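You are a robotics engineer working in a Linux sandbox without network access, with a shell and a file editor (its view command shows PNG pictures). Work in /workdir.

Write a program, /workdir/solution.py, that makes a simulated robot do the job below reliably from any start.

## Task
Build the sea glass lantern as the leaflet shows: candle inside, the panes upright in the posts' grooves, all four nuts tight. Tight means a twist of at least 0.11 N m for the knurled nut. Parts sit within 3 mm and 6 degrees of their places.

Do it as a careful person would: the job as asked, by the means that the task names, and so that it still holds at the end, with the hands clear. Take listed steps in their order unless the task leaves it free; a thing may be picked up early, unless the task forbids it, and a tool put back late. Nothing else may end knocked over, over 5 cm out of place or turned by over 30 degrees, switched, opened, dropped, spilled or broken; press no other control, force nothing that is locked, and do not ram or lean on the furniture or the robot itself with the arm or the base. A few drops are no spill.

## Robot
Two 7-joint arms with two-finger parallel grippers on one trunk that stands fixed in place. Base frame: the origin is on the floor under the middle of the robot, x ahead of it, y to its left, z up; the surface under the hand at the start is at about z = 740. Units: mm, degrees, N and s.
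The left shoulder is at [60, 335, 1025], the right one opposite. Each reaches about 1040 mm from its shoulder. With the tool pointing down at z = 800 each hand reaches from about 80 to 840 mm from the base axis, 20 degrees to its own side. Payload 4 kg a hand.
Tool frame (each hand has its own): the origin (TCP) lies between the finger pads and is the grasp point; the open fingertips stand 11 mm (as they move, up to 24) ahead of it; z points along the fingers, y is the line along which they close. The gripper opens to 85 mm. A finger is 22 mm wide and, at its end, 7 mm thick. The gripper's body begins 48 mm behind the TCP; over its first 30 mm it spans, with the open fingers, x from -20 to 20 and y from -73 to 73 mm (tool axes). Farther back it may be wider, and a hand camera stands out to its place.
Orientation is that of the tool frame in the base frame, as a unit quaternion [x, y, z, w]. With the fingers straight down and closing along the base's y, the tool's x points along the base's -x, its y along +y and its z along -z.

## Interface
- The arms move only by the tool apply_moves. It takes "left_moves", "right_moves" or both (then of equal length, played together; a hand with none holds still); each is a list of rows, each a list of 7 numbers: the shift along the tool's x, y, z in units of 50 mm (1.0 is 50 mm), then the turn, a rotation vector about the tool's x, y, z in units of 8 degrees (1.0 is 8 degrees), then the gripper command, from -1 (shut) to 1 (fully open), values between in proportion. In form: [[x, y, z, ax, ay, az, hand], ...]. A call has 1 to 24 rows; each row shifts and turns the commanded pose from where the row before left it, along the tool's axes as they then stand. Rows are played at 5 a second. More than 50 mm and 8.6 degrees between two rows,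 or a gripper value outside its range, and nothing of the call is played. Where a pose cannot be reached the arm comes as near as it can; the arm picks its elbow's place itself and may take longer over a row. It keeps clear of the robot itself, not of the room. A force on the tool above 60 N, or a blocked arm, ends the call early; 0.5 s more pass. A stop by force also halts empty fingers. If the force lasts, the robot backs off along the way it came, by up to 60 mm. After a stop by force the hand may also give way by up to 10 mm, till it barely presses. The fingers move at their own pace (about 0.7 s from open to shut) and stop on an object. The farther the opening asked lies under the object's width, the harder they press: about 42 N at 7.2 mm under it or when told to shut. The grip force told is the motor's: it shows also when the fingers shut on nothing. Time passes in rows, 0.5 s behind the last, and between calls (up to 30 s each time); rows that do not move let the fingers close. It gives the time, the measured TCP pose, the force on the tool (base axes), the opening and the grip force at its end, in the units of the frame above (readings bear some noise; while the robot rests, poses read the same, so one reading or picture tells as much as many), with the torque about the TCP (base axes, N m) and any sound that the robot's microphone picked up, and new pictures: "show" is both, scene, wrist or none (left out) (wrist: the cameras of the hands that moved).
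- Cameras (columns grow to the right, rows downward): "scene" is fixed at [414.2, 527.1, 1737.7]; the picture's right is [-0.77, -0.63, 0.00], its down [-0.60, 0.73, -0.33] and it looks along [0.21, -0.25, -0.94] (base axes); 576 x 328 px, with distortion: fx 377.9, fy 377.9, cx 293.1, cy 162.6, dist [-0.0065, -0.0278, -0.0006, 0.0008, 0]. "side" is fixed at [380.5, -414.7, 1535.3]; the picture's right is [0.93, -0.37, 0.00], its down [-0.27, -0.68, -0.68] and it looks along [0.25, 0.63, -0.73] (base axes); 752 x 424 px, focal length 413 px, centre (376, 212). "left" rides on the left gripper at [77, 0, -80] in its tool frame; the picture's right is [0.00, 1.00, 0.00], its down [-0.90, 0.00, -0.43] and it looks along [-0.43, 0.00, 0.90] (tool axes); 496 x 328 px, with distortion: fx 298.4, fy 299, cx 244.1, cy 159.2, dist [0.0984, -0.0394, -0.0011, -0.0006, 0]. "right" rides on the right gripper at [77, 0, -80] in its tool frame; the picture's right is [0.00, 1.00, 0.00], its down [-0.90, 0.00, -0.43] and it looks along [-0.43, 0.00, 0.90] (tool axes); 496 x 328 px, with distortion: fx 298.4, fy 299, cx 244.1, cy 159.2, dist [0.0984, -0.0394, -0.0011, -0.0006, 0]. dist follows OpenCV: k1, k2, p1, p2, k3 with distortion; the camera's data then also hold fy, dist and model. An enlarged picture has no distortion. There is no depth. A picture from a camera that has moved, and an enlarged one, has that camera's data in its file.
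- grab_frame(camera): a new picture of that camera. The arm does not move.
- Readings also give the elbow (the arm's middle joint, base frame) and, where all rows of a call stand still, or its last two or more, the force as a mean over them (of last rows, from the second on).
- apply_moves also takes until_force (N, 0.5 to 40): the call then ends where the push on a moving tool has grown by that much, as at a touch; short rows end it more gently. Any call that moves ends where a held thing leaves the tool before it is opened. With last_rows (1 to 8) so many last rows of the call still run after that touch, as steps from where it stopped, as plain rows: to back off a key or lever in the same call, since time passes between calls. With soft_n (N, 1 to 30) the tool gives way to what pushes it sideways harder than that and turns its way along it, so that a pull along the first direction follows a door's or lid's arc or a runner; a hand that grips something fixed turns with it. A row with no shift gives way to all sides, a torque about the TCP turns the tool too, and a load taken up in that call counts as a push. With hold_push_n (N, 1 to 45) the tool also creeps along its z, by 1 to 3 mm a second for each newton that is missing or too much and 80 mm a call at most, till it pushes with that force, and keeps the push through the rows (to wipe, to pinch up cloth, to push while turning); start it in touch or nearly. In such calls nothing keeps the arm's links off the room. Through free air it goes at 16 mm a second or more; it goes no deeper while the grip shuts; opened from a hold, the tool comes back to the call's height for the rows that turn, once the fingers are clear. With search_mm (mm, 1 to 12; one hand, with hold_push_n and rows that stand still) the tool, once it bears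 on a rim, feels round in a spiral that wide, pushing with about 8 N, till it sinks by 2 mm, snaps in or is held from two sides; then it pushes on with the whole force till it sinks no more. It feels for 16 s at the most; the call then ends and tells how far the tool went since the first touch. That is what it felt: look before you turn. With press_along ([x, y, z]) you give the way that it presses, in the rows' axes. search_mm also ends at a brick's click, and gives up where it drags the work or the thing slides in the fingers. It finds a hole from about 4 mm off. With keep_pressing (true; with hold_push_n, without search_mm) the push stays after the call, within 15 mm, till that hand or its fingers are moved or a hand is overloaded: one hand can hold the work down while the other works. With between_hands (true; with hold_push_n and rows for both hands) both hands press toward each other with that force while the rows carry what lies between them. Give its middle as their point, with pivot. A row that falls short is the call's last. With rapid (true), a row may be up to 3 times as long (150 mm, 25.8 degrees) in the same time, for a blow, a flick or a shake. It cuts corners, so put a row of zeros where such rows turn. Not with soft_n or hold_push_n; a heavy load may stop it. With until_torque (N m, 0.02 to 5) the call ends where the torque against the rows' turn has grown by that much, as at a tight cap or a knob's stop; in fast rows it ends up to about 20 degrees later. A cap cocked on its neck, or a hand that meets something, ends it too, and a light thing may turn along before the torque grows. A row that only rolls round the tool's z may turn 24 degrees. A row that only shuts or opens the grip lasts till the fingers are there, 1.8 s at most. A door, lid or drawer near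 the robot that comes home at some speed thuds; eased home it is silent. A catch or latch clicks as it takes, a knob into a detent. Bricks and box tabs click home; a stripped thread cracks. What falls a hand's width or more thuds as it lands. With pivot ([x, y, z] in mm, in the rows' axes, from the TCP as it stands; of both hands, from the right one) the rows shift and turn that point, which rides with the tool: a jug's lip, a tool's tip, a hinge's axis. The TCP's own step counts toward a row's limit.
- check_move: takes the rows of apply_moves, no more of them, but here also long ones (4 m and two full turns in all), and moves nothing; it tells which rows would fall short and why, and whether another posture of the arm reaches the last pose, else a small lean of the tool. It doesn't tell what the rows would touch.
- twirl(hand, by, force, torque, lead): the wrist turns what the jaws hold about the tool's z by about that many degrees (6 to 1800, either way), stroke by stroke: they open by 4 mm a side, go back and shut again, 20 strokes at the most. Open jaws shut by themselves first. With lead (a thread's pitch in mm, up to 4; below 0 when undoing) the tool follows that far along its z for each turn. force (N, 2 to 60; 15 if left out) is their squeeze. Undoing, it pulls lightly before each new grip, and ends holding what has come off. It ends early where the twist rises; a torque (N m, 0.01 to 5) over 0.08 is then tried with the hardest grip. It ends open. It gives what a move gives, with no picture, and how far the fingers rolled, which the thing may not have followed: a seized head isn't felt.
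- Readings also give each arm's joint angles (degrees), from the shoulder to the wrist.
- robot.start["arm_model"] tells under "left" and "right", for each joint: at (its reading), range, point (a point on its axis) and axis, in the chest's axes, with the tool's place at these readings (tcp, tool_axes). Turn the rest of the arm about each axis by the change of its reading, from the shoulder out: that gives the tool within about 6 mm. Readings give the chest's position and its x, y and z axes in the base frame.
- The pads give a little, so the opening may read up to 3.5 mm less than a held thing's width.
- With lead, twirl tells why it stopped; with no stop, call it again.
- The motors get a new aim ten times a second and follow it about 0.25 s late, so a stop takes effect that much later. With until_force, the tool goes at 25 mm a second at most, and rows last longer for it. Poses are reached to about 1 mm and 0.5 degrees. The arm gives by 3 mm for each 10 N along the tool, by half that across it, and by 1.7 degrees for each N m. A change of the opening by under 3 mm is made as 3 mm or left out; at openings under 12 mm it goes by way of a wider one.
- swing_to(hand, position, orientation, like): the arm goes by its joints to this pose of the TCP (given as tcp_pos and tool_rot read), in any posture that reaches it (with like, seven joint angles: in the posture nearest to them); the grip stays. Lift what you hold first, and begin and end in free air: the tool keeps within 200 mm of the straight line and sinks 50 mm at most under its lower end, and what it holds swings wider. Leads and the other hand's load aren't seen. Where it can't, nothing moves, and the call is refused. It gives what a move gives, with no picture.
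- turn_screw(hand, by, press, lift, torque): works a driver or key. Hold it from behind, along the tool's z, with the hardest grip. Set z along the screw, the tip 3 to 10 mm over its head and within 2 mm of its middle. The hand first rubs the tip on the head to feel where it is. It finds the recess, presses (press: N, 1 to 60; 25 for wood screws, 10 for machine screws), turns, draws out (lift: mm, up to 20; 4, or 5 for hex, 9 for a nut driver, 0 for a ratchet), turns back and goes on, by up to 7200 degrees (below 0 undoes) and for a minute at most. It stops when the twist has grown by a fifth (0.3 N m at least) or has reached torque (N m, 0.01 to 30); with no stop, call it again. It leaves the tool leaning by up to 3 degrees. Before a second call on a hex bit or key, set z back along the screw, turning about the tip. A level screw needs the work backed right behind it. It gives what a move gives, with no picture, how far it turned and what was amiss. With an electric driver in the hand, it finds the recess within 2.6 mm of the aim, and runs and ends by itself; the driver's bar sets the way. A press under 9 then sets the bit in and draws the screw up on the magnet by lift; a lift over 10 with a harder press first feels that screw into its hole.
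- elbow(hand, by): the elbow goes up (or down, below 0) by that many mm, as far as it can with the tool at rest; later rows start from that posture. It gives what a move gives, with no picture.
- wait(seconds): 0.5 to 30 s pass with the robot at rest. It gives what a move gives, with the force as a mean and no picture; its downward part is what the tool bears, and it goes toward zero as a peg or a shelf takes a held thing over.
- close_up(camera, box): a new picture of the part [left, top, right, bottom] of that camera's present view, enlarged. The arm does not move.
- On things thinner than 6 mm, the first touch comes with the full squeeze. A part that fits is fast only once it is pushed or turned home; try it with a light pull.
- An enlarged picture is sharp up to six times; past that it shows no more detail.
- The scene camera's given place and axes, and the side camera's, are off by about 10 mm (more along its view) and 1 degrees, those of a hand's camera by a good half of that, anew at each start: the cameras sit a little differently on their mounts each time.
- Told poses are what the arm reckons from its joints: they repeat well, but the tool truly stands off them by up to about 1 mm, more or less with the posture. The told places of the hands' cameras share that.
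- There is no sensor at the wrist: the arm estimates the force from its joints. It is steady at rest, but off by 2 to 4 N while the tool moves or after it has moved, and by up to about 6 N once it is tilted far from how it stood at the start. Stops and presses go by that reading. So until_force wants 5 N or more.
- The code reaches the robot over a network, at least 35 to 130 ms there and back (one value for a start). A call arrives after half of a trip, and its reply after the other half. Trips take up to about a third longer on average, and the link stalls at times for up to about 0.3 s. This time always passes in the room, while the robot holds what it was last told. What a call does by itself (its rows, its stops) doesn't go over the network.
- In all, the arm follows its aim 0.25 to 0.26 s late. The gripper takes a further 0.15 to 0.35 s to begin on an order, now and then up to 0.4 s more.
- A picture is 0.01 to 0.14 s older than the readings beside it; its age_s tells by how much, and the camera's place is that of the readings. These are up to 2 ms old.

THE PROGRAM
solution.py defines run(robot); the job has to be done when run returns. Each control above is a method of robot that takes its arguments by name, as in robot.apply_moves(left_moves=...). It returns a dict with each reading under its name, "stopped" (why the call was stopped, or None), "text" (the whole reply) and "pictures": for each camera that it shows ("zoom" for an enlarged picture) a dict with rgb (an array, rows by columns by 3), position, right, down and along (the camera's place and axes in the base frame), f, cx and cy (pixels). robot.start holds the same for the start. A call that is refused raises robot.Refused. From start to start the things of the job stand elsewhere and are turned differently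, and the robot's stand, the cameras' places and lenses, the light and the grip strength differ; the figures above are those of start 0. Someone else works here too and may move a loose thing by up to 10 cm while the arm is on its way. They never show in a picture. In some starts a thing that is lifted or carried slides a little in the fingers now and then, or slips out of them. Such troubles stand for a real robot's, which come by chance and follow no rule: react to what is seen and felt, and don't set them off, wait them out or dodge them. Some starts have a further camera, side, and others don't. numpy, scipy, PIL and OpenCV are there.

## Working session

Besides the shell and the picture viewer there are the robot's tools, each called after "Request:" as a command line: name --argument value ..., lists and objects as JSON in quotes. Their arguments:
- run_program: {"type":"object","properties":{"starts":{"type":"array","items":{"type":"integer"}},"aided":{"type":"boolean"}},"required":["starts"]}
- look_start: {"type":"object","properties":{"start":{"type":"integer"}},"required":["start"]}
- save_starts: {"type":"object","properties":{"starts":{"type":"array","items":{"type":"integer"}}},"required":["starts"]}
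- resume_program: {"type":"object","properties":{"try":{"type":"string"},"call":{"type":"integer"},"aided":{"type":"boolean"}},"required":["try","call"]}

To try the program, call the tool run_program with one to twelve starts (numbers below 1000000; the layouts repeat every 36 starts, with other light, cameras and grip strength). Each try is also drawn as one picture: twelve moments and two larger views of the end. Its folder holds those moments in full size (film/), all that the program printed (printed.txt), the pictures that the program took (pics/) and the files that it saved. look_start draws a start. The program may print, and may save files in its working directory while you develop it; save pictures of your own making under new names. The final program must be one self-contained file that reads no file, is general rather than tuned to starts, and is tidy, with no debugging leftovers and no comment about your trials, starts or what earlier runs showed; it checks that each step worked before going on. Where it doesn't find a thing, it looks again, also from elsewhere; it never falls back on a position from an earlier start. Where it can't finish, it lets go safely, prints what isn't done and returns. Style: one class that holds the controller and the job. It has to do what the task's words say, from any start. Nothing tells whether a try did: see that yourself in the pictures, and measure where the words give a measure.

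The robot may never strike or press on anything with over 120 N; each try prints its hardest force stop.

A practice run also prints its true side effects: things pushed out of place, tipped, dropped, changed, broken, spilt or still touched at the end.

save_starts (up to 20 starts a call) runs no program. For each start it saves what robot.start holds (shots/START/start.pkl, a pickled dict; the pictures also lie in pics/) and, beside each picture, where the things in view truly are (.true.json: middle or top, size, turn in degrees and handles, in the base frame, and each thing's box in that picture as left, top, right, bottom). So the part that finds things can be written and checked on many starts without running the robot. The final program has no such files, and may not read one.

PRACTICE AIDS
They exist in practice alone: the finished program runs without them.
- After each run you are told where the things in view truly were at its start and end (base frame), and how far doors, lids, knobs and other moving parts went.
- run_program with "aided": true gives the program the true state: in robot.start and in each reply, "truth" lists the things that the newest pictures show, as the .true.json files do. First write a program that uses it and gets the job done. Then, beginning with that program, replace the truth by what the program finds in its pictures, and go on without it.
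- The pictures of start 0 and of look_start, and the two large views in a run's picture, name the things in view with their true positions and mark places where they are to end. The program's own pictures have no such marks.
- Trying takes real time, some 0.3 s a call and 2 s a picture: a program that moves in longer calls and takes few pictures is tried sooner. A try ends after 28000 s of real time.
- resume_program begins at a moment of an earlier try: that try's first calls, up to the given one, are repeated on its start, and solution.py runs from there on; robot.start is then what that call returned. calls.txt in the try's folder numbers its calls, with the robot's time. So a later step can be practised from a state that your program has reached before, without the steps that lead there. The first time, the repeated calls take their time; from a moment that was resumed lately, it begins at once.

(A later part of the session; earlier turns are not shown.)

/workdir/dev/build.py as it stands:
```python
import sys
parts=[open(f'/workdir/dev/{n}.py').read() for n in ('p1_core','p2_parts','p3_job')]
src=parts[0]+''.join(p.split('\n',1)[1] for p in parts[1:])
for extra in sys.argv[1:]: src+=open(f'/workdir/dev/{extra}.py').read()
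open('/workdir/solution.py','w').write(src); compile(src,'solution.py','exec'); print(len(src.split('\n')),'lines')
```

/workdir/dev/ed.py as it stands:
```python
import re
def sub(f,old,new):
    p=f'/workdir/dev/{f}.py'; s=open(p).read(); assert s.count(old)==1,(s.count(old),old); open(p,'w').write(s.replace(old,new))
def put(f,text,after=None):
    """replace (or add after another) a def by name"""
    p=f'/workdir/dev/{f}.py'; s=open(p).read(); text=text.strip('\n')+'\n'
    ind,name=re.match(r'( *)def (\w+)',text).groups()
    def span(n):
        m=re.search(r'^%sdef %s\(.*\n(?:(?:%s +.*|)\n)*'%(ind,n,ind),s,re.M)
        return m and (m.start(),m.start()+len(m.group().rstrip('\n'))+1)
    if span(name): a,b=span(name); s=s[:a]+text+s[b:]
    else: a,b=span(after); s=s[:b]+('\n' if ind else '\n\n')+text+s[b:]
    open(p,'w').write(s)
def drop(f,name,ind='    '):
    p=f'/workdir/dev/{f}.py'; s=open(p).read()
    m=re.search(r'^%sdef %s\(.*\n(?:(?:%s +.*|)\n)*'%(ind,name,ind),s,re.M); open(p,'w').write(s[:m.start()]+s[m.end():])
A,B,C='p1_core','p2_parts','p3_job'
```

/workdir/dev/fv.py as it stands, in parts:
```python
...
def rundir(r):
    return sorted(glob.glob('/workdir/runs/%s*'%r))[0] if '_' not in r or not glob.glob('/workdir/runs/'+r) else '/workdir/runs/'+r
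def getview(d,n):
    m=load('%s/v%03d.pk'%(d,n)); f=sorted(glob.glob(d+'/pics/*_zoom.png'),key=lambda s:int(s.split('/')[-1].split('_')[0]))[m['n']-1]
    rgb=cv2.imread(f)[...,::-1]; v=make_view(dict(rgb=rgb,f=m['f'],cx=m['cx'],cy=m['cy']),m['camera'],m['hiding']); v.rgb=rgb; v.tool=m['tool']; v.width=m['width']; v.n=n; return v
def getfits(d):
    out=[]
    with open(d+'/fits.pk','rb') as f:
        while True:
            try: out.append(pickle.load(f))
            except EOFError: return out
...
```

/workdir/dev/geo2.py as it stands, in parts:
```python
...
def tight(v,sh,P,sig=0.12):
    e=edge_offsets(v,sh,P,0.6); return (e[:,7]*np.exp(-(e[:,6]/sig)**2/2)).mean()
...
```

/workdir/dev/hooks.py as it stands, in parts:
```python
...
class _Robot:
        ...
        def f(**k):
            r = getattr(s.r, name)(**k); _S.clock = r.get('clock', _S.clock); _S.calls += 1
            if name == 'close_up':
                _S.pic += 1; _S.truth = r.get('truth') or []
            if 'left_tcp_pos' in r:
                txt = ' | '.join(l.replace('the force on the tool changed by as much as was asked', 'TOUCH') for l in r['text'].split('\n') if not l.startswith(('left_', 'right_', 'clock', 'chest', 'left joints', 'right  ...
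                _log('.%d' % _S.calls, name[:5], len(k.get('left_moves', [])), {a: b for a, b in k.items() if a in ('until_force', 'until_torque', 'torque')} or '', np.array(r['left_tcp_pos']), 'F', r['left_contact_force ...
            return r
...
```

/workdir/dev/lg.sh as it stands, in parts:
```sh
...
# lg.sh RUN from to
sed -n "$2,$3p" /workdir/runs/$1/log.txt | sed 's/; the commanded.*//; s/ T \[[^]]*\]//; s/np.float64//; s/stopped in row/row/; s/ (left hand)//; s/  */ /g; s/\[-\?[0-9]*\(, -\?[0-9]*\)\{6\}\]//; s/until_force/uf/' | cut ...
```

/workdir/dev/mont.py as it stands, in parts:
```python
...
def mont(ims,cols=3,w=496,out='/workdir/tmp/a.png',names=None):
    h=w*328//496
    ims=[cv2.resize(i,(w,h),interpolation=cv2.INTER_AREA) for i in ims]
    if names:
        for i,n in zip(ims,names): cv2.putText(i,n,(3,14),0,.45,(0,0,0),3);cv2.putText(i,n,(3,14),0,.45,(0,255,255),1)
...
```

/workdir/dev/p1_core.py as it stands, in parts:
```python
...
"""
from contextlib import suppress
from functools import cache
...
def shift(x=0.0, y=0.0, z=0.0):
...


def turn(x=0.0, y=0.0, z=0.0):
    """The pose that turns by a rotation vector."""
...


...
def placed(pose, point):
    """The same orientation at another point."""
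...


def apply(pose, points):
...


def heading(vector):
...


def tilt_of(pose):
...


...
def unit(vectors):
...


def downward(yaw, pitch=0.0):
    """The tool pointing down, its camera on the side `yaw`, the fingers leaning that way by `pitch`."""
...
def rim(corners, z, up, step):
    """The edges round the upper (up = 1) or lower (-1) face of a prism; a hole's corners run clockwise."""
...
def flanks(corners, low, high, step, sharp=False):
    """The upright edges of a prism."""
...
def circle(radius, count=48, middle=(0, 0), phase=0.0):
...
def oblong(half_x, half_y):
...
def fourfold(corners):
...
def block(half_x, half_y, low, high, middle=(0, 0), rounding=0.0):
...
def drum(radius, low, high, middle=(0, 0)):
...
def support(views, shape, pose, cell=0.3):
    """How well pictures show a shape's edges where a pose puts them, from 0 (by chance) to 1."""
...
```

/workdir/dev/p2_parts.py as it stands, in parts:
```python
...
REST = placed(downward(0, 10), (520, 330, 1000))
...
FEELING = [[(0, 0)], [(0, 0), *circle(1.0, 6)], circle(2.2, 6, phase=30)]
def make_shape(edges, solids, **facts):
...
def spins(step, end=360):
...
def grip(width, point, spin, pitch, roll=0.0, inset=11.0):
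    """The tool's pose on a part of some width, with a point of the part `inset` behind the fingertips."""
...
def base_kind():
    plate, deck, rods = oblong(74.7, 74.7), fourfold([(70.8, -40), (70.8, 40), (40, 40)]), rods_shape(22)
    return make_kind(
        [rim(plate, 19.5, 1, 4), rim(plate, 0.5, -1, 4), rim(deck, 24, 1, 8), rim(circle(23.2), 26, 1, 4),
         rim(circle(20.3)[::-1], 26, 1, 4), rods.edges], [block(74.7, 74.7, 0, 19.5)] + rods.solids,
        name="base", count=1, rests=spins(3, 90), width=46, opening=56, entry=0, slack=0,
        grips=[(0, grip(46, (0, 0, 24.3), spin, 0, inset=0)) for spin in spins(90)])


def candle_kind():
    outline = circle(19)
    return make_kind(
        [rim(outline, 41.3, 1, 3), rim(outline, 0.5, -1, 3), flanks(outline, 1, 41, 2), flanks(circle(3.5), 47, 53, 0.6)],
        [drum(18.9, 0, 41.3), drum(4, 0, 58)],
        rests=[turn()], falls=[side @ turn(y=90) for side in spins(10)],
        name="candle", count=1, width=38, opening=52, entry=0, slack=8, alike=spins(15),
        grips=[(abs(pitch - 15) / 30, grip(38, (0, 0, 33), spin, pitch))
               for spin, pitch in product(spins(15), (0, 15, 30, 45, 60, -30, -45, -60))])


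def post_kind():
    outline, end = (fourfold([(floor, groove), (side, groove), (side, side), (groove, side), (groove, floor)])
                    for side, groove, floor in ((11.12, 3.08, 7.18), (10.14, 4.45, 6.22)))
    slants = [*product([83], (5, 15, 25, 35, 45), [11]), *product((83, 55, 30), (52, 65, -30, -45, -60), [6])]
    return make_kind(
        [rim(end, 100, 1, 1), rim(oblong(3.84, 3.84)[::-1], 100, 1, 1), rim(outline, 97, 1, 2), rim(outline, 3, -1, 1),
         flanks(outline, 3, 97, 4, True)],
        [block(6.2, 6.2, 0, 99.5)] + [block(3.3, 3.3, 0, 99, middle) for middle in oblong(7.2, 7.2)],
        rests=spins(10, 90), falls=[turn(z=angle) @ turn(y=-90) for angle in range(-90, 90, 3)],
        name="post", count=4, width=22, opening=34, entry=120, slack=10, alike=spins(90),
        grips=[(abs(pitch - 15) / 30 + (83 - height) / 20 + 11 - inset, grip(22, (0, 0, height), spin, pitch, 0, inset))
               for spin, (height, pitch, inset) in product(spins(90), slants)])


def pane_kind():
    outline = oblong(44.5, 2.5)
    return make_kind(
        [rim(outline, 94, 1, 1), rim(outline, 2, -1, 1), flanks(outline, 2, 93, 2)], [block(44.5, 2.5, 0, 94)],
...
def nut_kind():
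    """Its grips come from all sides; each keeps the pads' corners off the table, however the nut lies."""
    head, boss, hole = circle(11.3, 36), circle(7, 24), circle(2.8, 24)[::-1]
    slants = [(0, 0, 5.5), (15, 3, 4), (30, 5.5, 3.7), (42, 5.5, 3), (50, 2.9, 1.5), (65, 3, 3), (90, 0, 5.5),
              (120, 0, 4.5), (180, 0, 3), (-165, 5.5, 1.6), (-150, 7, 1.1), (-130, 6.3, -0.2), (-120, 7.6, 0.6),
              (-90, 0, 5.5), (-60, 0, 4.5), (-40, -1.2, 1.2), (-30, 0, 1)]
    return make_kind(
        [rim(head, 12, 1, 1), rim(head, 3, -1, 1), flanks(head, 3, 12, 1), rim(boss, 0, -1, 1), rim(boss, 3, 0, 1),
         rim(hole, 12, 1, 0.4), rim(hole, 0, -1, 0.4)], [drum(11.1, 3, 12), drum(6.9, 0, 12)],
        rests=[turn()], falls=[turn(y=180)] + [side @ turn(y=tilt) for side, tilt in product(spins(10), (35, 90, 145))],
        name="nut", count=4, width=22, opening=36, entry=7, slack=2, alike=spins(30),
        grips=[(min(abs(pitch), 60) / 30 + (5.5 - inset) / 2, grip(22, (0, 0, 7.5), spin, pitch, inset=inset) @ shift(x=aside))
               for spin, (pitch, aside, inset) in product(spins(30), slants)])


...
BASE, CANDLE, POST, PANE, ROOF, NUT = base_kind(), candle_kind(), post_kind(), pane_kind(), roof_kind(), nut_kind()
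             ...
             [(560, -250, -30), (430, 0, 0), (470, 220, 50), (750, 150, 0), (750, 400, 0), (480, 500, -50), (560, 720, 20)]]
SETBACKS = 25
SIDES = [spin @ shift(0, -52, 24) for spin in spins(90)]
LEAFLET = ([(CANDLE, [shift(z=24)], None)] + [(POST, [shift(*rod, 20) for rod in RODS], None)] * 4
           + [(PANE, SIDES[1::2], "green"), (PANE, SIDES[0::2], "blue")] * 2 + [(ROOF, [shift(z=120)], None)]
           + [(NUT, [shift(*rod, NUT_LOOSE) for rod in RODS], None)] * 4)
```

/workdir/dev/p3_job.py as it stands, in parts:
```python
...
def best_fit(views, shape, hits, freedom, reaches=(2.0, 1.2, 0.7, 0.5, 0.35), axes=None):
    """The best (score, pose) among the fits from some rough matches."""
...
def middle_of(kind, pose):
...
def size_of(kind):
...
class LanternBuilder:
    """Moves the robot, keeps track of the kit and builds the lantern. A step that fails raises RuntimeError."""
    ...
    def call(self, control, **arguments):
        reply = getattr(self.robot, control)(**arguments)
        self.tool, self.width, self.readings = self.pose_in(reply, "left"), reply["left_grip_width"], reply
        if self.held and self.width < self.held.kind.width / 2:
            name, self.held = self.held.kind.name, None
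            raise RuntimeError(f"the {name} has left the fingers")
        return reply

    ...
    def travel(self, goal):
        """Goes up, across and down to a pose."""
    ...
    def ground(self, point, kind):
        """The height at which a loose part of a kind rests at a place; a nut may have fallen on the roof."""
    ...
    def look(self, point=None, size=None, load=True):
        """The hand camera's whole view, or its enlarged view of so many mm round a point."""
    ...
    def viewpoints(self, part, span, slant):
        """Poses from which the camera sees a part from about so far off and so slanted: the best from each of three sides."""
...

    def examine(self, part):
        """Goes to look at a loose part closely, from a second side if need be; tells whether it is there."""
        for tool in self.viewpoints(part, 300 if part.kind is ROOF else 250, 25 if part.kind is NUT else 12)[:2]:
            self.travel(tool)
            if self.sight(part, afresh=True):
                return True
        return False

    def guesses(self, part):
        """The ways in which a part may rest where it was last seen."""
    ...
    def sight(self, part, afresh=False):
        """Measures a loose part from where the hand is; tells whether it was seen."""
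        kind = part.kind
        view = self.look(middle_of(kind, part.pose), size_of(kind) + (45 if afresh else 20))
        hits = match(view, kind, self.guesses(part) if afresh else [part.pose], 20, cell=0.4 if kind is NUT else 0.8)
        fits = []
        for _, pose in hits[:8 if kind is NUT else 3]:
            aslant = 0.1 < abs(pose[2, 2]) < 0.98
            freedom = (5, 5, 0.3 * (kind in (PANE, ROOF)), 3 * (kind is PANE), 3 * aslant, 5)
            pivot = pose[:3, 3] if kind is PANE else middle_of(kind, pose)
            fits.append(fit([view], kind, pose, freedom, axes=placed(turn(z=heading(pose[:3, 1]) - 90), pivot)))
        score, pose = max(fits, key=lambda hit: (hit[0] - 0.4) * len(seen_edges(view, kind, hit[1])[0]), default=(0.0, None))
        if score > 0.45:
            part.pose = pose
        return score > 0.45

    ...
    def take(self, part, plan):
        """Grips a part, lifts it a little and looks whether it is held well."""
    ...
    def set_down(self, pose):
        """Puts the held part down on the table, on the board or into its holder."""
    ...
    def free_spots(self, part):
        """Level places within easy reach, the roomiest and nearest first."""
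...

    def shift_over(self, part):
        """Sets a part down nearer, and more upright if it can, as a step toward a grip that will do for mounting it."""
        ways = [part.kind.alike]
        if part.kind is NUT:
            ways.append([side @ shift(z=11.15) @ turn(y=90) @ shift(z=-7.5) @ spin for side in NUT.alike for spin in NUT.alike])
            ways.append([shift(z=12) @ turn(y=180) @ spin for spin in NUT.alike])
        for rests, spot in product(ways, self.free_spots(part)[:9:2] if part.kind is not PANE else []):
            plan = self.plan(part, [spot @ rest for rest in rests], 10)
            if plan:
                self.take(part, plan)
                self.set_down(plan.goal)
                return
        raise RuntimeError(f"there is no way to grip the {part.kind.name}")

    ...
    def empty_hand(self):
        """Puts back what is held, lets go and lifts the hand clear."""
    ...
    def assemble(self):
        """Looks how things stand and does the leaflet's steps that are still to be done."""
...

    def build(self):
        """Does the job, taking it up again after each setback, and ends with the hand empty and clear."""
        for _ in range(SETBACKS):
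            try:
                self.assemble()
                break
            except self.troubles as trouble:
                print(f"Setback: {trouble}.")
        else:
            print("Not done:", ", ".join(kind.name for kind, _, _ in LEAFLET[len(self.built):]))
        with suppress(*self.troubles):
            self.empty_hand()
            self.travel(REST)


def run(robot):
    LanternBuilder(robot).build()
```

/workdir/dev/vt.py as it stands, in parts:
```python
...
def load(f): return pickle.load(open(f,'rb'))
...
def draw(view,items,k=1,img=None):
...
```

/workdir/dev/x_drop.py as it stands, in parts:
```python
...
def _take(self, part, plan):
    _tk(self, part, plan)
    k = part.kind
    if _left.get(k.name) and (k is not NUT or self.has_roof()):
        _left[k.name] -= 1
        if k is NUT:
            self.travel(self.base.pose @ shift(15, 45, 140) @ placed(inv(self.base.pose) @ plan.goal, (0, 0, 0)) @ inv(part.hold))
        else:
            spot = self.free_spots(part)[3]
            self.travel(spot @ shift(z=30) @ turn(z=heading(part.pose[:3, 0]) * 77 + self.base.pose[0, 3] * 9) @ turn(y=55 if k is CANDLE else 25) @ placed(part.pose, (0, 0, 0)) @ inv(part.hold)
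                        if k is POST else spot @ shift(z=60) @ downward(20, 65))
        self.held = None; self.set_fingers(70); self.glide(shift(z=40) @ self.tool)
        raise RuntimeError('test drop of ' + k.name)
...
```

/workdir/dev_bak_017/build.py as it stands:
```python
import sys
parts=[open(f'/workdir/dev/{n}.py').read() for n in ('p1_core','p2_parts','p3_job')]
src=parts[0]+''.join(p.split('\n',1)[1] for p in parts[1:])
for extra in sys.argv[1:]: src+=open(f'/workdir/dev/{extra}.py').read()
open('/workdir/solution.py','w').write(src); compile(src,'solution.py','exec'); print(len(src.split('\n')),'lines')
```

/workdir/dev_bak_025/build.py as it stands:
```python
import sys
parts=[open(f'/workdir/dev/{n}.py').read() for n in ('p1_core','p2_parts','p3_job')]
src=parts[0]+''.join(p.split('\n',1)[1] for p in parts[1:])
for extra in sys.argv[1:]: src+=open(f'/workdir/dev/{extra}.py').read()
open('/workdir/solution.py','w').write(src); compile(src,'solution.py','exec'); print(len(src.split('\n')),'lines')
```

Request:
run_program --starts '[113,114,116]' --aided true

```text
start 113: the program ran to its end; ended at 3181 s after 989 calls; force stops 0; side effects: none; picture: runs/027_start113/film.png
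truly, at the start (base frame, mm): lantern base middle [664.0, 329.0, 822.0], turned 88.0 degrees; flameless candle middle [651.0, 181.0, 781.0], turned -177.0 degrees; grooved post middle [591.0, 459.0, 802.0], turned -90.0 degrees; grooved post middle [661.0, 459.0, 802.0], turned -90.0 degrees; grooved post middle [731.0, 459.0, 802.0], turned -90.0 degrees; grooved post middle [801.0, 459.0, 802.0], turned -90.0 degrees; blue glass pane middle [731.0, 594.0, 799.0], turned -90.0 degrees; green glass pane middle [661.0, 594.0, 799.0], turned -90.0 degrees; green glass pane middle [801.0, 594.0, 799.0], turned -90.0 degrees; blue glass pane middle [591.0, 594.0, 799.0], turned -90.0 degrees; lantern roof middle [766.0, 39.0, 793.0], turned -90.0 degrees; knurled nut middle [481.0, 132.0, 746.0], turned 81.0 degrees; knurled nut middle [551.0, 11.0, 758.0], turned 63.0 degrees; knurled nut middle [470.0, 39.0, 746.0], turned 141.0 degrees; knurled nut middle [533.0, -95.0, 746.0], turned -174.0 degrees
truly, at the end (base frame, mm): lantern base middle [664.0, 329.0, 822.0], turned 88.0 degrees; flameless candle middle [664.0, 329.0, 805.0], turned 93.0 degrees; grooved post middle [713.0, 275.0, 822.0], turned -92.0 degrees; grooved post middle [608.0, 278.0, 822.0], turned -92.0 degrees; grooved post middle [612.0, 383.0, 822.0], turned -92.0 degrees; grooved post middle [419.0, 462.0, 751.0], turned 126.0 degrees; blue glass pane middle [731.0, 594.0, 799.0], turned -90.0 degrees; green glass pane middle [661.0, 594.0, 799.0], turned -90.0 degrees; green glass pane middle [801.0, 594.0, 799.0], turned -90.0 degrees; blue glass pane middle [591.0, 594.0, 799.0], turned -90.0 degrees; lantern roof middle [766.0, 39.0, 793.0], turned -90.0 degrees; knurled nut middle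 [481.0, 132.0, 746.0], turned 81.0 degrees; knurled nut middle [551.0, 11.0, 758.0], turned 63.0 degrees; knurled nut middle [470.0, 39.0, 746.0], turned 141.0 degrees; knurled nut middle [533.0, -95.0, 746.0], turned -174.0 degrees; lantern work board middle [696.0, 294.0, 757.0], turned -90.0 degrees
Setback: test drop of candle.
Setback: the candle isn't where it was.
Setback: test drop of post.
Setback: there is no way to grip the post.
Setback: there is no way to grip the post.
Setback: there is no way to grip the post.
Setback: there is no way to grip the post.
Setback: there is no way to grip the post.
Setback: there is no way to grip the post.
Setback: there is no way to grip the post.
Setback: there is no way to grip the post.
Setback: there is no way to grip the post.
Setback: there is no way to grip the post.
Setback: there is no way to grip the post.
Setback: there is no way to grip the post.
Setback: there is no way to grip the post.
Setback: there is no way to grip the post.
Setback: there is no way to grip the post.
Setback: there is no way to grip the post.
Setback: there is no way to grip the post.
Setback: there is no way to grip the post.
Setback: there is no way to grip the post.
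Setback: there is no way to grip the post.
Setback: there is no way to grip the post.
Setback: there is no way to grip the post.
Not done: post, pane, pane, pane, pane, roof, nut, nut, nut, nut
clock 3180.9 real 5675 pics 456

start 114: the program ran to its end; ended at 3558 s after 1093 calls; force stops 0; side effects: none; picture: runs/027_start114/film.png
truly, at the start (base frame, mm): lantern base middle [645.0, 294.0, 822.0], turned -90.0 degrees; flameless candle middle [745.0, 340.0, 781.0], turned -75.0 degrees; grooved post middle [541.0, 459.0, 802.0], turned -90.0 degrees; grooved post middle [611.0, 459.0, 802.0], turned -90.0 degrees; grooved post middle [681.0, 459.0, 802.0], turned -90.0 degrees; grooved post middle [751.0, 459.0, 802.0], turned -90.0 degrees; blue glass pane middle [681.0, 594.0, 799.0], turned -90.0 degrees; green glass pane middle [611.0, 594.0, 799.0], turned -90.0 degrees; green glass pane middle [751.0, 594.0, 799.0], turned -90.0 degrees; blue glass pane middle [541.0, 594.0, 799.0], turned -90.0 degrees; lantern roof middle [716.0, 39.0, 793.0], turned -90.0 degrees; knurled nut middle [449.0, 101.0, 746.0], turned -68.0 degrees; knurled nut middle [507.0, 275.0, 758.0], turned -29.0 degrees; knurled nut middle [356.0, 26.0, 746.0], turned -158.0 degrees; knurled nut middle [446.0, -23.0, 746.0], turned 104.0 degrees; lantern work board middle [646.0, 294.0, 757.0], turned -90.0 degrees
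truly, at the end (base frame, mm): lantern base middle [645.0, 294.0, 822.0], turned -90.0 degrees; flameless candle middle [646.0, 294.0, 805.0], turned 132.0 degrees; grooved post middle [595.0, 346.0, 822.0], turned -90.0 degrees; grooved post middle [698.0, 345.0, 822.0], turned -90.0 degrees; grooved post middle [698.0, 242.0, 822.0], turned -89.0 degrees; grooved post middle [464.0, 222.0, 760.0], turned 0.0 degrees; blue glass pane middle [681.0, 594.0, 799.0], turned -90.0 degrees; green glass pane middle [611.0, 594.0, 799.0], turned -90.0 degrees; green glass pane middle [751.0, 594.0, 799.0], turned -90.0 degrees; blue glass pane middle [541.0, 594.0, 799.0], turned -90.0 degrees; lantern roof middle [716.0, 39.0, 793.0], turned -90.0 degrees; knurled nut middle [449.0, 101.0, 746.0], turned -68.0 degrees; knurled nut middle [507.0, 275.0, 758.0], turned -29.0 degrees; knurled nut middle [356.0, 26.0, 746.0], turned -158.0 degrees; knurled nut middle [446.0, -23.0, 746.0], turned 104.0 degrees; lantern work board middle [646.0, 294.0, 757.0], turned -90.0 degrees
Setback: test drop of candle.
Setback: the candle isn't where it was.
Setback: test drop of post.
Setback: the post isn't where it was.
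Setback: the post isn't where it was.
Setback: the post isn't where it was.
Setback: the post isn't where it was.
Setback: the post isn't where it was.
Setback: the post isn't where it was.
Setback: the post isn't where it was.
Setback: the post isn't where it was.
Setback: the post isn't where it was.
Setback: the post isn't where it was.
Setback: the post isn't where it was.
Setback: the post isn't where it was.
Setback: the post isn't where it was.
Setback: the post isn't where it was.
Setback: the post isn't where it was.
Setback: the post isn't where it was.
Setback: the post isn't where it was.
Setback: the post isn't where it was.
Setback: the post isn't where it was.
Setback: the post isn't where it was.
Setback: the post isn't where it was.
Setback: the post isn't where it was.
Not done: post, pane, pane, pane, pane, roof, nut, nut, nut, nut
clock 3558.3 real 5960 pics 495

start 116: the program ran to its end; ended at 2177 s after 866 calls; force stops 0; side effects: none; picture: runs/027_start116/film.png
truly, at the start (base frame, mm): lantern base middle [589.0, 263.0, 822.0], turned 6.0 degrees; flameless candle middle [689.0, 106.0, 781.0], turned -2.0 degrees; grooved post middle [541.0, 409.0, 802.0], turned -90.0 degrees; grooved post middle [611.0, 409.0, 802.0], turned -90.0 degrees; grooved post middle [681.0, 409.0, 802.0], turned -90.0 degrees; grooved post middle [751.0, 409.0, 802.0], turned -90.0 degrees; blue glass pane middle [681.0, 544.0, 799.0], turned -90.0 degrees; green glass pane middle [611.0, 544.0, 799.0], turned -90.0 degrees; green glass pane middle [751.0, 544.0, 799.0], turned -90.0 degrees; blue glass pane middle [541.0, 544.0, 799.0], turned -90.0 degrees; lantern roof middle [716.0, -11.0, 793.0], turned -90.0 degrees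; knurled nut middle [390.0, -58.0, 746.0], turned -63.0 degrees; knurled nut middle [489.0, 22.0, 758.0], turned 22.0 degrees; knurled nut middle [389.0, 94.0, 746.0], turned -179.0 degrees; knurled nut middle [590.0, -77.0, 758.0], turned -49.0 degrees; lantern work board middle [646.0, 244.0, 757.0], turned -90.0 degrees
truly, at the end (base frame, mm): lantern base middle [589.0, 263.0, 822.0], turned 6.0 degrees; flameless candle middle [508.0, 62.0, 771.0], turned 17.0 degrees; grooved post middle [541.0, 409.0, 802.0], turned -90.0 degrees; grooved post middle [611.0, 409.0, 802.0], turned -90.0 degrees; grooved post middle [681.0, 409.0, 802.0], turned -90.0 degrees; grooved post middle [751.0, 409.0, 802.0], turned -90.0 degrees; blue glass pane middle [681.0, 544.0, 799.0], turned -90.0 degrees; green glass pane middle [611.0, 544.0, 799.0], turned -90.0 degrees; green glass pane middle [751.0, 544.0, 799.0], turned -90.0 degrees; blue glass pane middle [541.0, 544.0, 799.0], turned -90.0 degrees; lantern roof middle [716.0, -11.0, 793.0], turned -90.0 degrees; knurled nut middle [390.0, -58.0, 746.0], turned -63.0 degrees; knurled nut middle [489.0, 22.0, 758.0], turned 22.0 degrees; knurled nut middle [389.0, 94.0, 746.0], turned -179.0 degrees; knurled nut middle [590.0, -77.0, 758.0], turned -49.0 degrees; lantern work board middle [646.0, 244.0, 757.0], turned -90.0 degrees
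Setback: test drop of candle.
Setback: the candle isn't where it was.
Setback: there is no way to grip the candle.
Setback: there is no way to grip the candle.
Setback: there is no way to grip the candle.
Setback: there is no way to grip the candle.
Setback: there is no way to grip the candle.
Setback: there is no way to grip the candle.
Setback: there is no way to grip the candle.
Setback: there is no way to grip the candle.
Setback: there is no way to grip the candle.
Setback: there is no way to grip the candle.
Setback: there is no way to grip the candle.
Setback: there is no way to grip the candle.
Setback: there is no way to grip the candle.
Setback: there is no way to grip the candle.
Setback: there is no way to grip the candle.
Setback: there is no way to grip the candle.
Setback: there is no way to grip the candle.
Setback: there is no way to grip the candle.
Setback: there is no way to grip the candle.
Setback: there is no way to grip the candle.
Setback: there is no way to grip the candle.
Setback: there is no way to grip the candle.
Setback: there is no way to grip the candle.
Not done: candle, post, post, post, post, pane, pane, pane, pane, roof, nut, nut, nut, nut
clock 2177.1 real 3575 pics 479
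```

```bash
cd /workdir; for s in 113 114 116; do echo == $s; awk '/test drop of candle/{f=1} f' runs/027_start$s/log.txt | grep -E "= (sight|gauge|loose) candle|= plan \(|!! mount|> (set_down|insert|survey)" | sed 's/  */ /g; s/np.float64//' | cut -c1-130 | awk '/test drop of post/{exit} NR<=14'; done; for s in 113 114; do echo == $s; grep -E "= (sight|loose) post" runs/027_start$s/log.txt | tail -4 | sed 's/  */ /g'; done
```

```text
== 113
 88.8 !! mount_part test drop of candle
 90.2 > survey rt99
 145.4 = sight candle v [29] 0.89 [393.07 -53.65 759. ] y21.5 t90.0 TRUE [403.0, -48.0] 732.0 -68.0 90
 145.4 = loose candle None [393.07 -53.65 759. ] y21.5 t90.0
 156.0 = sight candle v [37] 0.91 [392.33 -53.22 759. ] y21.5 t90.0 TRUE [403.0, -48.0] 732.0 -68.0 90
 156.0 = plan ('6.3', 'pick', '[428.56 -38.94 769.3 ] y-158.5 t150.0', 'place', '[ 392.72 -107.28 778.95] y45.0 t120.0', 'lean', (
 161.0 = sight candle v [38] 0.82 [391.36 -53.2 759. ] y21.6 t90.0 TRUE [403.0, -48.0] 732.0 -68.0 90
 167.6 = gauge candle v [39] 0.87 [390.67 -53.78 795.06] y21.6 t89.6 TRUE [404.0, -48.0] 769.0 -68.0 90
 167.6 > set_down candle rt190
 184.1 = sight candle v [40] 0.07 [ 420.27 -121.11 759. ] y89.1 t90.0 TRUE [443.0, -54.0] 732.0 -43.0 90
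 187.2 = sight candle v [41] 0.06 [ 420.15 -115.35 759. ] y88.0 t90.0 TRUE [443.0, -54.0] 732.0 -43.0 90
 187.2 !! mount_part the candle isn't where it was
 187.2 > survey rt203
 226.6 = sight candle v [49] 0.89 [463.47 -32.06 759. ] y-132.9 t90.0 TRUE [443.0, -54.0] 732.0 -43.0 90
== 114
 91.0 !! mount_part test drop of candle
 94.8 > survey rt102
 144.0 = sight candle v [29] 0.91 [506.36 5.31 771. ] y23.1 t90.0 TRUE [517.0, 10.0] 744.0 -67.0 90
 144.0 = loose candle None [506.36 5.31 771. ] y23.1 t90.0
 155.2 = sight candle v [37] 0.89 [506.83 5.27 771. ] y23.1 t90.0 TRUE [517.0, 10.0] 744.0 -67.0 90
 155.2 = plan ('6.3', 'pick', '[542.65 20.55 781.3 ] y-156.9 t150.0', 'place', '[514.85 11.08 790.95] y60.0 t120.0', 'lean', (0.0)
 160.1 = sight candle v [38] 0.77 [505.72 5.14 771. ] y23.1 t90.0 TRUE [517.0, 10.0] 744.0 -67.0 90
 166.4 = gauge candle v [39] 0.87 [503.82 4.06 806.84] y23.1 t89.5 TRUE [517.0, 10.0] 780.0 -67.0 90
 166.4 > set_down candle rt190
 182.8 = sight candle v [40] 0.27 [508.34 7.1 771. ] y89.9 t90.0 TRUE [517.0, 67.0] 747.0 3.0 90
 185.9 = sight candle v [41] 0.39 [508.52 53.76 771. ] y-90.0 t90.0 TRUE [517.0, 67.0] 747.0 3.0 90
 185.9 !! mount_part the candle isn't where it was
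 187.1 > survey rt206
 226.3 = sight candle v [49] 0.87 [516.54 95.13 771. ] y-86.7 t90.0 TRUE [517.0, 67.0] 747.0 3.0 90
== 116
 90.9 !! mount_part test drop of candle
 96.9 > survey rt105
 146.0 = sight candle v [29] 0.86 [579.74 95.32 771. ] y23.0 t90.0 TRUE [591.0, 100.0] 748.0 113.0 90
 146.0 = loose candle None [579.74 95.32 771. ] y23.0 t90.0
 155.5 = sight candle v [37] 0.87 [579.68 95.39 771. ] y22.9 t90.0 TRUE [591.0, 100.0] 748.0 113.0 90
 155.5 = plan ('8.2', 'pick', '[615.57 110.54 781.3 ] y-157.1 t150.0', 'place', '[517.33 90.05 790.95] y75.0 t120.0', 'lean', (0.0
 159.4 = sight candle v [38] 0.74 [578.52 94.32 771. ] y22.9 t90.0 TRUE [591.0, 100.0] 748.0 113.0 90
 166.8 = gauge candle v [39] 0.86 [578.24 93.64 806.1 ] y22.9 t89.4 TRUE [591.0, 99.0] 783.0 113.0 90
 166.8 > set_down candle rt193
 183.9 = sight candle v [40] 0.28 [507.82 76.63 771. ] y89.9 t90.0 TRUE [508.0, 62.0] 744.0 17.0 90
 186.9 = sight candle v [41] 0.28 [506.88 123.51 771. ] y-90.0 t90.0 TRUE [508.0, 62.0] 744.0 17.0 90
 186.9 !! mount_part the candle isn't where it was
 188.3 > survey rt211
 277.6 = sight candle v [56] 0.88 [517.22 33.34 771. ] y107.1 t90.0 TRUE [508.0, 62.0] 744.0 17.0 90
== 113
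3049.1 = sight post v [440] 0.64 [459.23 492.14 751.12] y-143.7 t90.0 TRUE [419.0, 462.0] 740.0 126.0 90
3145.7 = sight post v [455] 0.64 [459.35 491.96 751.12] y-143.6 t90.0 TRUE [419.0, 462.0] 740.0 126.0 90
3145.7 = loose post None [459.35 491.96 751.12] y-143.6 t90.0
3176.7 = sight post v [456] 0.65 [459.27 491.77 751.12] y-143.7 t90.0 TRUE [419.0, 462.0] 740.0 126.0 90
== 114
3511.2 = sight post v [493] 0.54 [479.16 174.29 751.12] y112.5 t90.0 TRUE [464.0, 222.0] 740.0 0.0 97
3511.2 = loose post None [479.16 174.29 751.12] y112.5 t90.0
3544.0 = sight post v [494] 0.75 [482.8 175.66 751.12] y114.4 t90.0 TRUE [464.0, 222.0] 740.0 0.0 97
3552.4 = sight post v [495] 0.37 [487.42 164.03 751.12] y114.1 t90.0 TRUE [464.0, 222.0] 740.0 0.0 97
```

```bash
cd /workdir; for s in 113 114; do n=$(grep -n "> set_down candle" runs/027_start$s/log.txt | head -1 | cut -d: -f1); sed -n "$((n+1)),$((n+9))p" runs/027_start$s/log.txt | sed 's/; the commanded.*//; s/  */ /g' | cut -c1-220; done;  for s in 113 114; do awk '/candle isn.t where/{f=1} f' runs/027_start$s/log.txt | grep -E "= (gauge|off) candle|= plan \(|> (set_down|insert) candle" | head -6 | sed 's/  */ /g; s/np.float64//' | cut -c1-130; done
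```

```text
 173.3 .82 apply 24 [ 393.1 -107.7 892.8] F [0.3, -1.4, -1.4] T [0.05, -0.18, 0.24] w 37.7 32.3 [85, 64, 20, 60, 33, 90, -126] 
 174.7 .83 apply 4 [ 393.1 -106.6 798.3] F [-2.4, -0.8, -1.3] T [0.01, -0.34, -0.19] w 37.7 31.9 [84, 72, 18, 58, 33, 85, -132] 
 175.7 .84 apply 2 [ 392.8 -108. 795.5] F [-1.7, 0.2, 5.6] T [0.03, -0.37, -0.08] w 37.7 31.9 [85, 73, 18, 58, 32, 86, -132] 
 177.0 .85 apply 12 {'until_force': 6} [ 392.7 -108.3 795.6] F [-2.2, -1.4, 0.3] T [-0.01, -0.26, -0.05] w 37.7 32.4 [85, 73, 18, 58, 32, 86, -132] stopped in row 4 (left hand): TOUCH
 178.2 .86 apply 1 [ 392.7 -107.1 795.6] F [-1.6, -1.8, 0.3] T [-0.06, -0.21, 0.03] w 51.9 0.0 [85, 73, 18, 58, 32, 85, -132] 
 179.5 .87 apply 4 [ 392.4 -107. 830.8] F [-0.1, -2.4, -3.4] T [0.34, -0.5, 0.2] w 51.9 0.0 [85, 69, 19, 59, 33, 87, -130] 
 179.5 > examine candle rt198
 184.1 .88 apply 19 [394.1 -99.1 940.9] F [-1.2, -0.4, 0.0] T [0.0, -0.34, 0.03] w 51.9 0.1 [38, 31, -23, 89, 16, 51, -13] 
 184.1 = sight candle v [40] 0.07 [ 420.27 -121.11 759. ] y89.1 t90.0 TRUE [443.0, -54.0] 732.0 -43.0 90
 172.2 .82 apply 24 [514.7 10.3 898.7] F [-1.0, 1.5, -0.4] T [-0.04, -0.02, -0.36] w 37.6 32.9 [74, 65, 35, 61, 23, 85, -118] 
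 173.6 .83 apply 4 [515.3 10.4 811.4] F [-2.0, 1.7, -0.7] T [-0.13, -0.47, -0.5] w 37.6 33.8 [73, 73, 33, 60, 21, 80, -123] 
 174.5 .84 apply 2 [513.9 11.2 808.1] F [-2.9, 2.5, 8.8] T [-0.3, -0.25, -0.42] w 37.6 33.2 [74, 74, 34, 60, 21, 80, -124] 
 175.8 .85 apply 12 {'until_force': 6} [513.9 11. 808.1] F [-2.2, 1.9, 1.9] T [-0.31, -0.38, -0.51] w 37.6 33.8 [74, 74, 34, 60, 21, 80, -124] stopped in row 4 (left hand): TOUCH
 177.0 .86 apply 1 [513.9 11.1 808.2] F [-2.7, 1.0, 2.8] T [-0.48, -0.28, -0.51] w 52.4 0.0 [74, 74, 33, 60, 21, 80, -123] 
 178.4 .87 apply 4 [513.6 11.3 842.8] F [-2.9, 2.3, 0.2] T [-0.25, -0.34, -0.65] w 52.4 0.0 [74, 70, 34, 61, 22, 82, -121] 
 178.4 > examine candle rt201
 182.8 .88 apply 19 [508. 19.9 941.4] F [0.4, -0.2, 1.0] T [0.1, -0.16, -0.11] w 52.4 0.1 [29, 29, -9, 89, 6, 50, -5] 
 182.8 = sight candle v [40] 0.27 [508.34 7.1 771. ] y89.9 t90.0 TRUE [517.0, 67.0] 747.0 3.0 90
 235.3 = plan ('5.4', 'pick', '[435.06 -62.42 767.41] y47.1 t135.0', 'place', '[ 392.72 -104.2 781.41] y30.0 t135.0', 'lean', (0.0
 247.8 = gauge candle v [59] 0.61 [463.12 -31.96 786.14] y-133.2 t77.1 TRUE [442.0, -53.0] 768.0 -43.0 90
 247.8 > set_down candle rt268
 266.1 = plan ('0.5', 'pick', '[ 396.85 -103.43 784.89] y-45.3 t180.0', 'place', '[662.98 329.32 821.22] y-17.1 t180.0', 'lean', (
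 275.5 = gauge candle v [62] 0.79 [ 396.31 -101.73 775.6 ] y1.4 t0.5 TRUE [396.0, -102.0] 776.0 66.0 0
 275.5 > insert candle rt287
 236.9 = plan ('5.7', 'pick', '[518.48 53.61 779.41] y93.1 t135.0', 'place', '[555.8 132.72 793.41] y60.0 t135.0', 'lean', (0.0))
 248.2 = gauge candle v [60] 0.66 [515.15 97.86 798.2 ] y-86.9 t77.5 TRUE [516.0, 67.0] 783.0 3.0 90
 248.2 > set_down candle rt274
 266.6 = plan ('0.5', 'pick', '[559.09 135.7 796.89] y-14.6 t180.0', 'place', '[646.59 294.48 821.41] y-14.9 t180.0', 'lean', (0.0
 276.3 = gauge candle v [63] 0.80 [558.19 135.57 787.89] y-1.3 t0.3 TRUE [558.0, 136.0] 788.0 131.0 0
 276.3 > insert candle rt295
```

```bash
cd /workdir/dev; cat > /tmp/t2.py <<'EOF'
from fv import *
ims=[];names=[]
for r,n in (('027_start113',37),('027_start114',37),('027_start114',49),('027_start113',59),('027_start113',456),('027_start114',494)):
    d=rundir(r); v=getview(d,n); mine=[f for f in getfits(d) if n in f[0]]
    ims.append(draw(v,[(Record(edges=f[1].astype(float),solids=f[2]),f[4]) for f in mine],2,v.rgb.copy())); names.append('%s %d'%(r[-3:],n))
mont(ims,3,496,names=names)
EOF
python3 - < /tmp/t2.py
```

```text
(no output)
```

View /workdir/tmp/a.png

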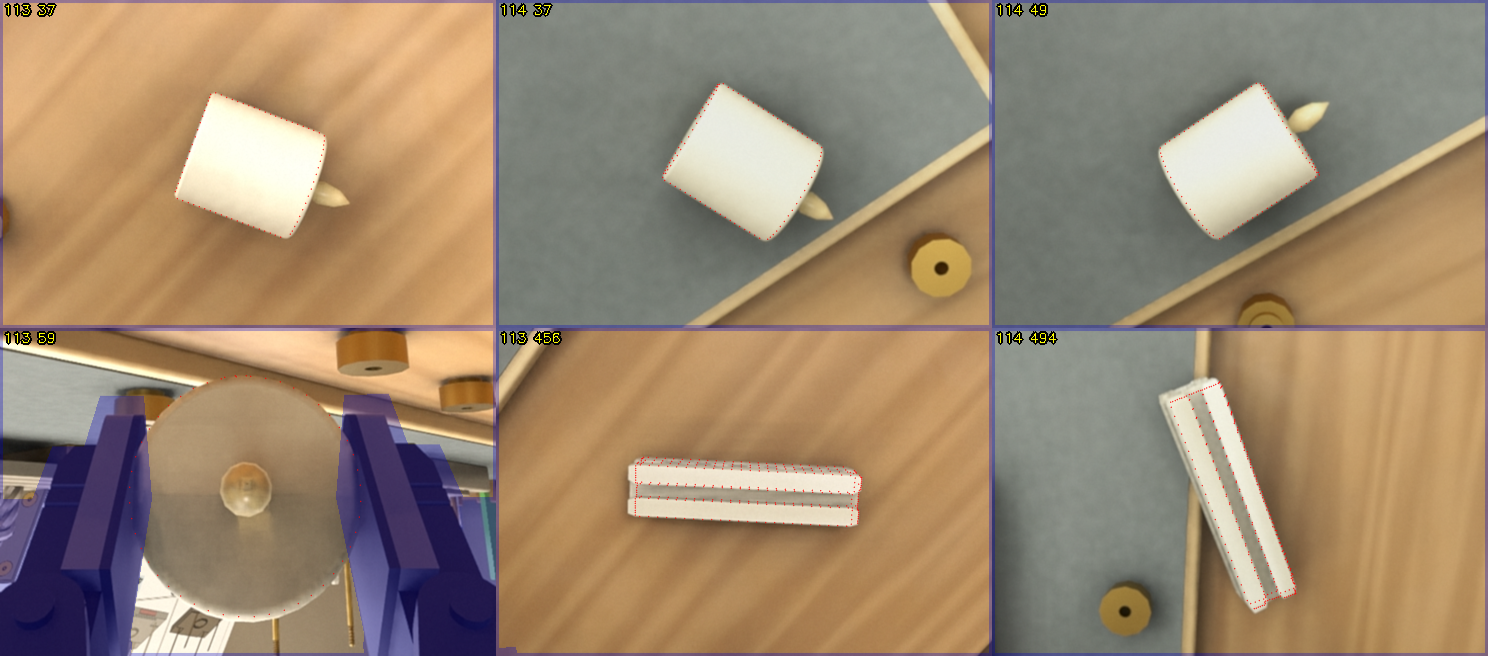

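```bash
cd /workdir/dev; python3 - <<'EOF'
from ed import *
put(B,'''
def make_kind(edges, solids, alike, falls=(), lays=(), leans=(0,), feeling=FEELING, **facts):
    """A kind of part.

    alike: the turns that leave it the same.  rests: its usual poses on the ground.
    falls: how it may be turned after a fall.  lays: groups of other ways to put it down, for a new grip.
    width: what the fingers grip.  opening: how wide they come.  slack: how far it may slide in them unseen.
    grips: how awkward each is, and the tool's pose.  leans: the angles by which the fingers may tip it.
    entry: how far above its seat its way in begins.  feeling: the rounds of offsets at which that is felt for.
    """
    def grounded(way):
        pose = way @ shift(z=-solids[0][2])
        return shift(z=-apply(pose, np.vstack(edges)[:, :3])[:, 2].min()) @ pose

    return make_shape(edges, solids, alike=alike, leans=leans, feeling=feeling, falls=[*map(grounded, falls)],
                      lays=[alike] + [[*map(grounded, ways)] for ways in lays], **facts)
''')
sub(B,'name="base", count=1,','name="base", count=1, alike=spins(90),')
put(B,'''
def candle_kind():
    outline, lying = circle(19), [side @ turn(y=90) for side in spins(10)]
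    return make_kind(
        [rim(outline, 41.3, 1, 3), rim(outline, 0.5, -1, 3), flanks(outline, 1, 41, 2), flanks(circle(3.6), 46, 52, 0.5)],
        [drum(18.9, 0, 41.3), drum(3.4, 0, 58)],
        name="candle", count=1, alike=spins(15), rests=[turn()], falls=lying, lays=[lying],
        width=38, opening=52, entry=0, slack=8,
        grips=[(abs(pitch - 15) / 30, grip(38, (0, 0, 33), spin, pitch))
               for spin, pitch in product(spins(15), (0, 15, 30, 45, 60, 90, -30, -42, -52, -90))])
''')
put(B,'''
def post_kind():
    outline, end = (fourfold([(floor, groove), (side, groove), (side, side), (groove, side), (groove, floor)])
                    for side, groove, floor in ((11.12, 3.08, 7.18), (10.14, 4.45, 6.22)))
    slants = [*product([83], (5, 15, 25, 35, 45), [11]), *product((83, 55, 30), (52, 65, 90, -30, -45, -60, -90), [6])]
    return make_kind(
        [rim(end, 100, 1, 1), rim(oblong(3.84, 3.84)[::-1], 100, 1, 1), rim(outline, 97, 1, 2), rim(outline, 3, -1, 1),
         flanks(outline, 3, 97, 4, True)],
        [block(6.2, 6.2, 0, 99.5)] + [block(3.3, 3.3, 0, 99, middle) for middle in oblong(7.2, 7.2)],
        name="post", count=4, alike=spins(90), rests=spins(10, 90),
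        falls=[side @ turn(y=tilt) for side, tilt in product(spins(6, 180), (90, 82, 98, 72, 108))],
        lays=[[side @ turn(y=tilt) for side in spins(30)] for tilt in (180, 90)],
        width=22, opening=34, entry=120, slack=10,
        grips=[(abs(pitch - 15) / 30 + (83 - height) / 20 + 11 - inset,
                grip(22, (0, 0, height), way_up @ spin, pitch, inset=inset))
               for way_up, spin, (height, pitch, inset) in product([turn(), shift(z=100) @ turn(x=180)], spins(90), slants)])
''')
sub(B,'''        name="nut", count=4,''','''        lays=[[side @ turn(y=90) @ spin for side, spin in product(spins(30), repeat=2)], turn(y=180) @ spins(30)],
        name="nut", count=4,''')
put(C,'''
    def shift_over(self, part):
        """Sets a part down nearer, and more upright if it can, as a step toward a grip that will do for mounting it."""
        for rests, spot in product(part.kind.lays, self.free_spots(part)[:9:2] if part.kind is not PANE else []):
            plan = self.plan(part, spot @ rests, 10)
            if plan:
                self.take(part, plan)
                self.set_down(plan.goal)
                return
        raise RuntimeError(f"there is no way to grip the {part.kind.name}")
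''')
sub(C,"freedom = (5, 5, 0.3 * (kind in (PANE, ROOF)), 3 * (kind is PANE), 3 * aslant, 5)","freedom = (5, 5, 0.3 * (kind in (PANE, ROOF)), 3 * (kind is PANE or kind is POST and aslant), 3 * aslant, 5)")
sub(C,"hits[:8 if kind is NUT else 3]","hits[:8 if kind is NUT else 5]")
put(C,'''
    def build(self):
        """Does the job, taking it up again after each setback, and ends with the hand empty and clear."""
        setbacks = Counter()
        while len(self.built) < len(LEAFLET) and setbacks[len(self.built)] < 12:
            try:
                self.assemble()
            except self.troubles as trouble:
                print(f"Setback: {trouble}.")
                setbacks[len(self.built)] += 1 if LOST in str(trouble) else 2
        with suppress(*self.troubles):
            self.empty_hand()
            self.travel(REST)
        undone = [kind.name for kind, _, _ in LEAFLET[len(self.built):]]
        print("Not done: " + ", ".join(undone) if undone else "The lantern is built and its nuts are tight.")
''')
sub(C,'f"the {name} has left the fingers"','f"the {name} {LOST}"')
sub(B,"SETBACKS = 25\n",'LOST = "has left the fingers"\n')
sub(A,"from contextlib","from collections import Counter\nfrom contextlib")
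EOF
cat > /tmp/t3.py <<'EOF'
from fv import *
import time
K = {k.name: k for k in (BASE, CANDLE, POST, PANE, ROOF, NUT)}
def restore(r,i=-1):
    d=rundir(r); f=sorted(glob.glob(d+'/state*.pk'),key=lambda s:int(s.split('state')[1][:-3]))[i]; st=load(f)
    for p in st['loose'] + st['built'] + [st['base']]: p.kind = K[p.kind.name]
    b=LanternBuilder.__new__(LanternBuilder); vars(b).update(st); return b
if __name__=='__main__':
  for r,n,k,i in (('027_start113',37,'candle',1),('027_start114',37,'candle',1),('027_start116',37,'candle',1),('027_start114',49,'candle',2),('027_start116',56,'candle',-1),('027_start113',456,'post',-1),('027_start114',494,'post',-1)):
    b=restore(r,i); v=getview(rundir(r),n); b.look=lambda *a:v
    p=[p for p in b.loose if p.kind.name==k][0]; t=time.time(); ok=b.sight(p,True)
    print(r,n,ok,'%.2f'%support([v],p.kind,p.pose),p.pose[:3,3].round(),'%.0f %.0f'%(heading(p.pose[:3,2]),tilt_of(p.pose)),end=' ')
    if n==494:
        v=getview(rundir(r),495); print(b.sight(p),'%.2f'%support([v],p.kind,p.pose),p.pose[:3,3].round(),tilt_of(p.pose),end=' ')
    b.take=lambda p,pl:print('cost %.1f pitch %.0f goal tilt %.0f'%(pl.cost,180-tilt_of(pl.grip),tilt_of(pl.goal)),end=' '); b.set_down=lambda g:0
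    try: b.shift_over(p)
    except RuntimeError as e: print(e,end='')
    print('%.1fs'%(time.time()-t))
EOF
cp /tmp/t3.py rs.py; python3 rs.py
```

```text
027_start113 37 True 0.88 [431. -38. 759.] -158 90 cost 5.4 pitch 45 goal tilt 0 0.4s
027_start114 37 True 0.79 [544.  21. 771.] -157 90 cost 5.3 pitch 45 goal tilt 0 0.4s
027_start116 37 True 0.80 [618. 112. 771.] -157 90 cost 6.4 pitch 52 goal tilt 0 0.5s
027_start114 49 True 0.89 [516.  95. 771.] -87 90 cost 5.8 pitch 45 goal tilt 0 0.4s
027_start116 56 True 0.82 [517.  33. 771.] 107 90 cost 5.6 pitch 45 goal tilt 0 0.5s
027_start113 456 True 0.70 [379. 431. 760.] 37 93 cost 14.5 pitch 52 goal tilt 0 1.2s
027_start114 494 True 0.80 [484. 174. 756.] 114 88 False 0.34 [484. 174. 756.] 87.7278087318162 cost 8.6 pitch 90 goal tilt 90 1.6s
```

```bash
cd /workdir/dev; python3 - <<'EOF'
from ed import *
put(C,'''
    def examine(self, part):
        """Goes to look at a loose part closely, from a second side if need be; tells whether it is there."""
        for tool in self.viewpoints(part, 300 if part.kind is ROOF else 250, 25 if part.kind is NUT else 12)[:2]:
            self.travel(tool)
            if self.sight(part, afresh=True):
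                return part.kind is not POST or tilt_of(part.pose) < 45 or self.examine_fallen(part)
        return False
''')
put(C,'''
    def examine_fallen(self, part):
        """Measures a long part that has fallen over from three sides, since either end may rest on something."""
        kind, middle, views = part.kind, middle_of(part.kind, part.pose), []
        nearer = unit((self.tool @ self.mount)[:3, 3] - middle)
        for tool in self.viewpoints(part, 250, 30):
            self.travel(tool)
            views.append(self.look(middle, size_of(kind) + 45))
        poses = [placed(part.pose, middle + rise * nearer) @ turn(y=tilt, z=roll) @ shift(*-middle_of(kind, turn()))
                 for rise, tilt, roll in product(range(-21, 31, 3), range(-16, 17, 4), (-15, 0, 15))]
        hits = sorted(((support(views, kind, pose, 1.0), pose) for pose in poses), key=lambda hit: -hit[0])
        score, part.pose = best_fit(views, kind, hits[:12], (9,) * 6, (3, 2, 1.2, 0.7, 0.5))
        return score > 0.45
''','examine')
sub(C,"3 * (kind is PANE or kind is POST and aslant), 3 * aslant, 5)","3 * (kind is PANE), 3 * aslant, 5)")
sub(C,"aslant = 0.1 < abs(pose[2, 2]) < 0.98","aslant = kind is NUT and 0.1 < abs(pose[2, 2]) < 0.98")
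sub(B,"(90, 82, 98, 72, 108)","(90, 78, 102)")
sub('hooks',"empty_hand","empty_hand examine_fallen")
sub('x_drop',"if k is POST else spot @ shift(z=60) @ downward(20, 65))","if k is POST else spot @ shift(z=60) @ downward(20, 65))")
EOF
cat >> x_drop.py <<'EOF'
LEAFLET[:] = LEAFLET[:11]
_fl = LanternBuilder.find_loose
def _fl2(self, views, fallen):
    _fl(self, views, fallen); return len(self.loose + self.built) == 14
LanternBuilder.find_loose = _fl2
EOF
python3 build.py hooks x_notight x_drop
```

```text
1449 lines
```

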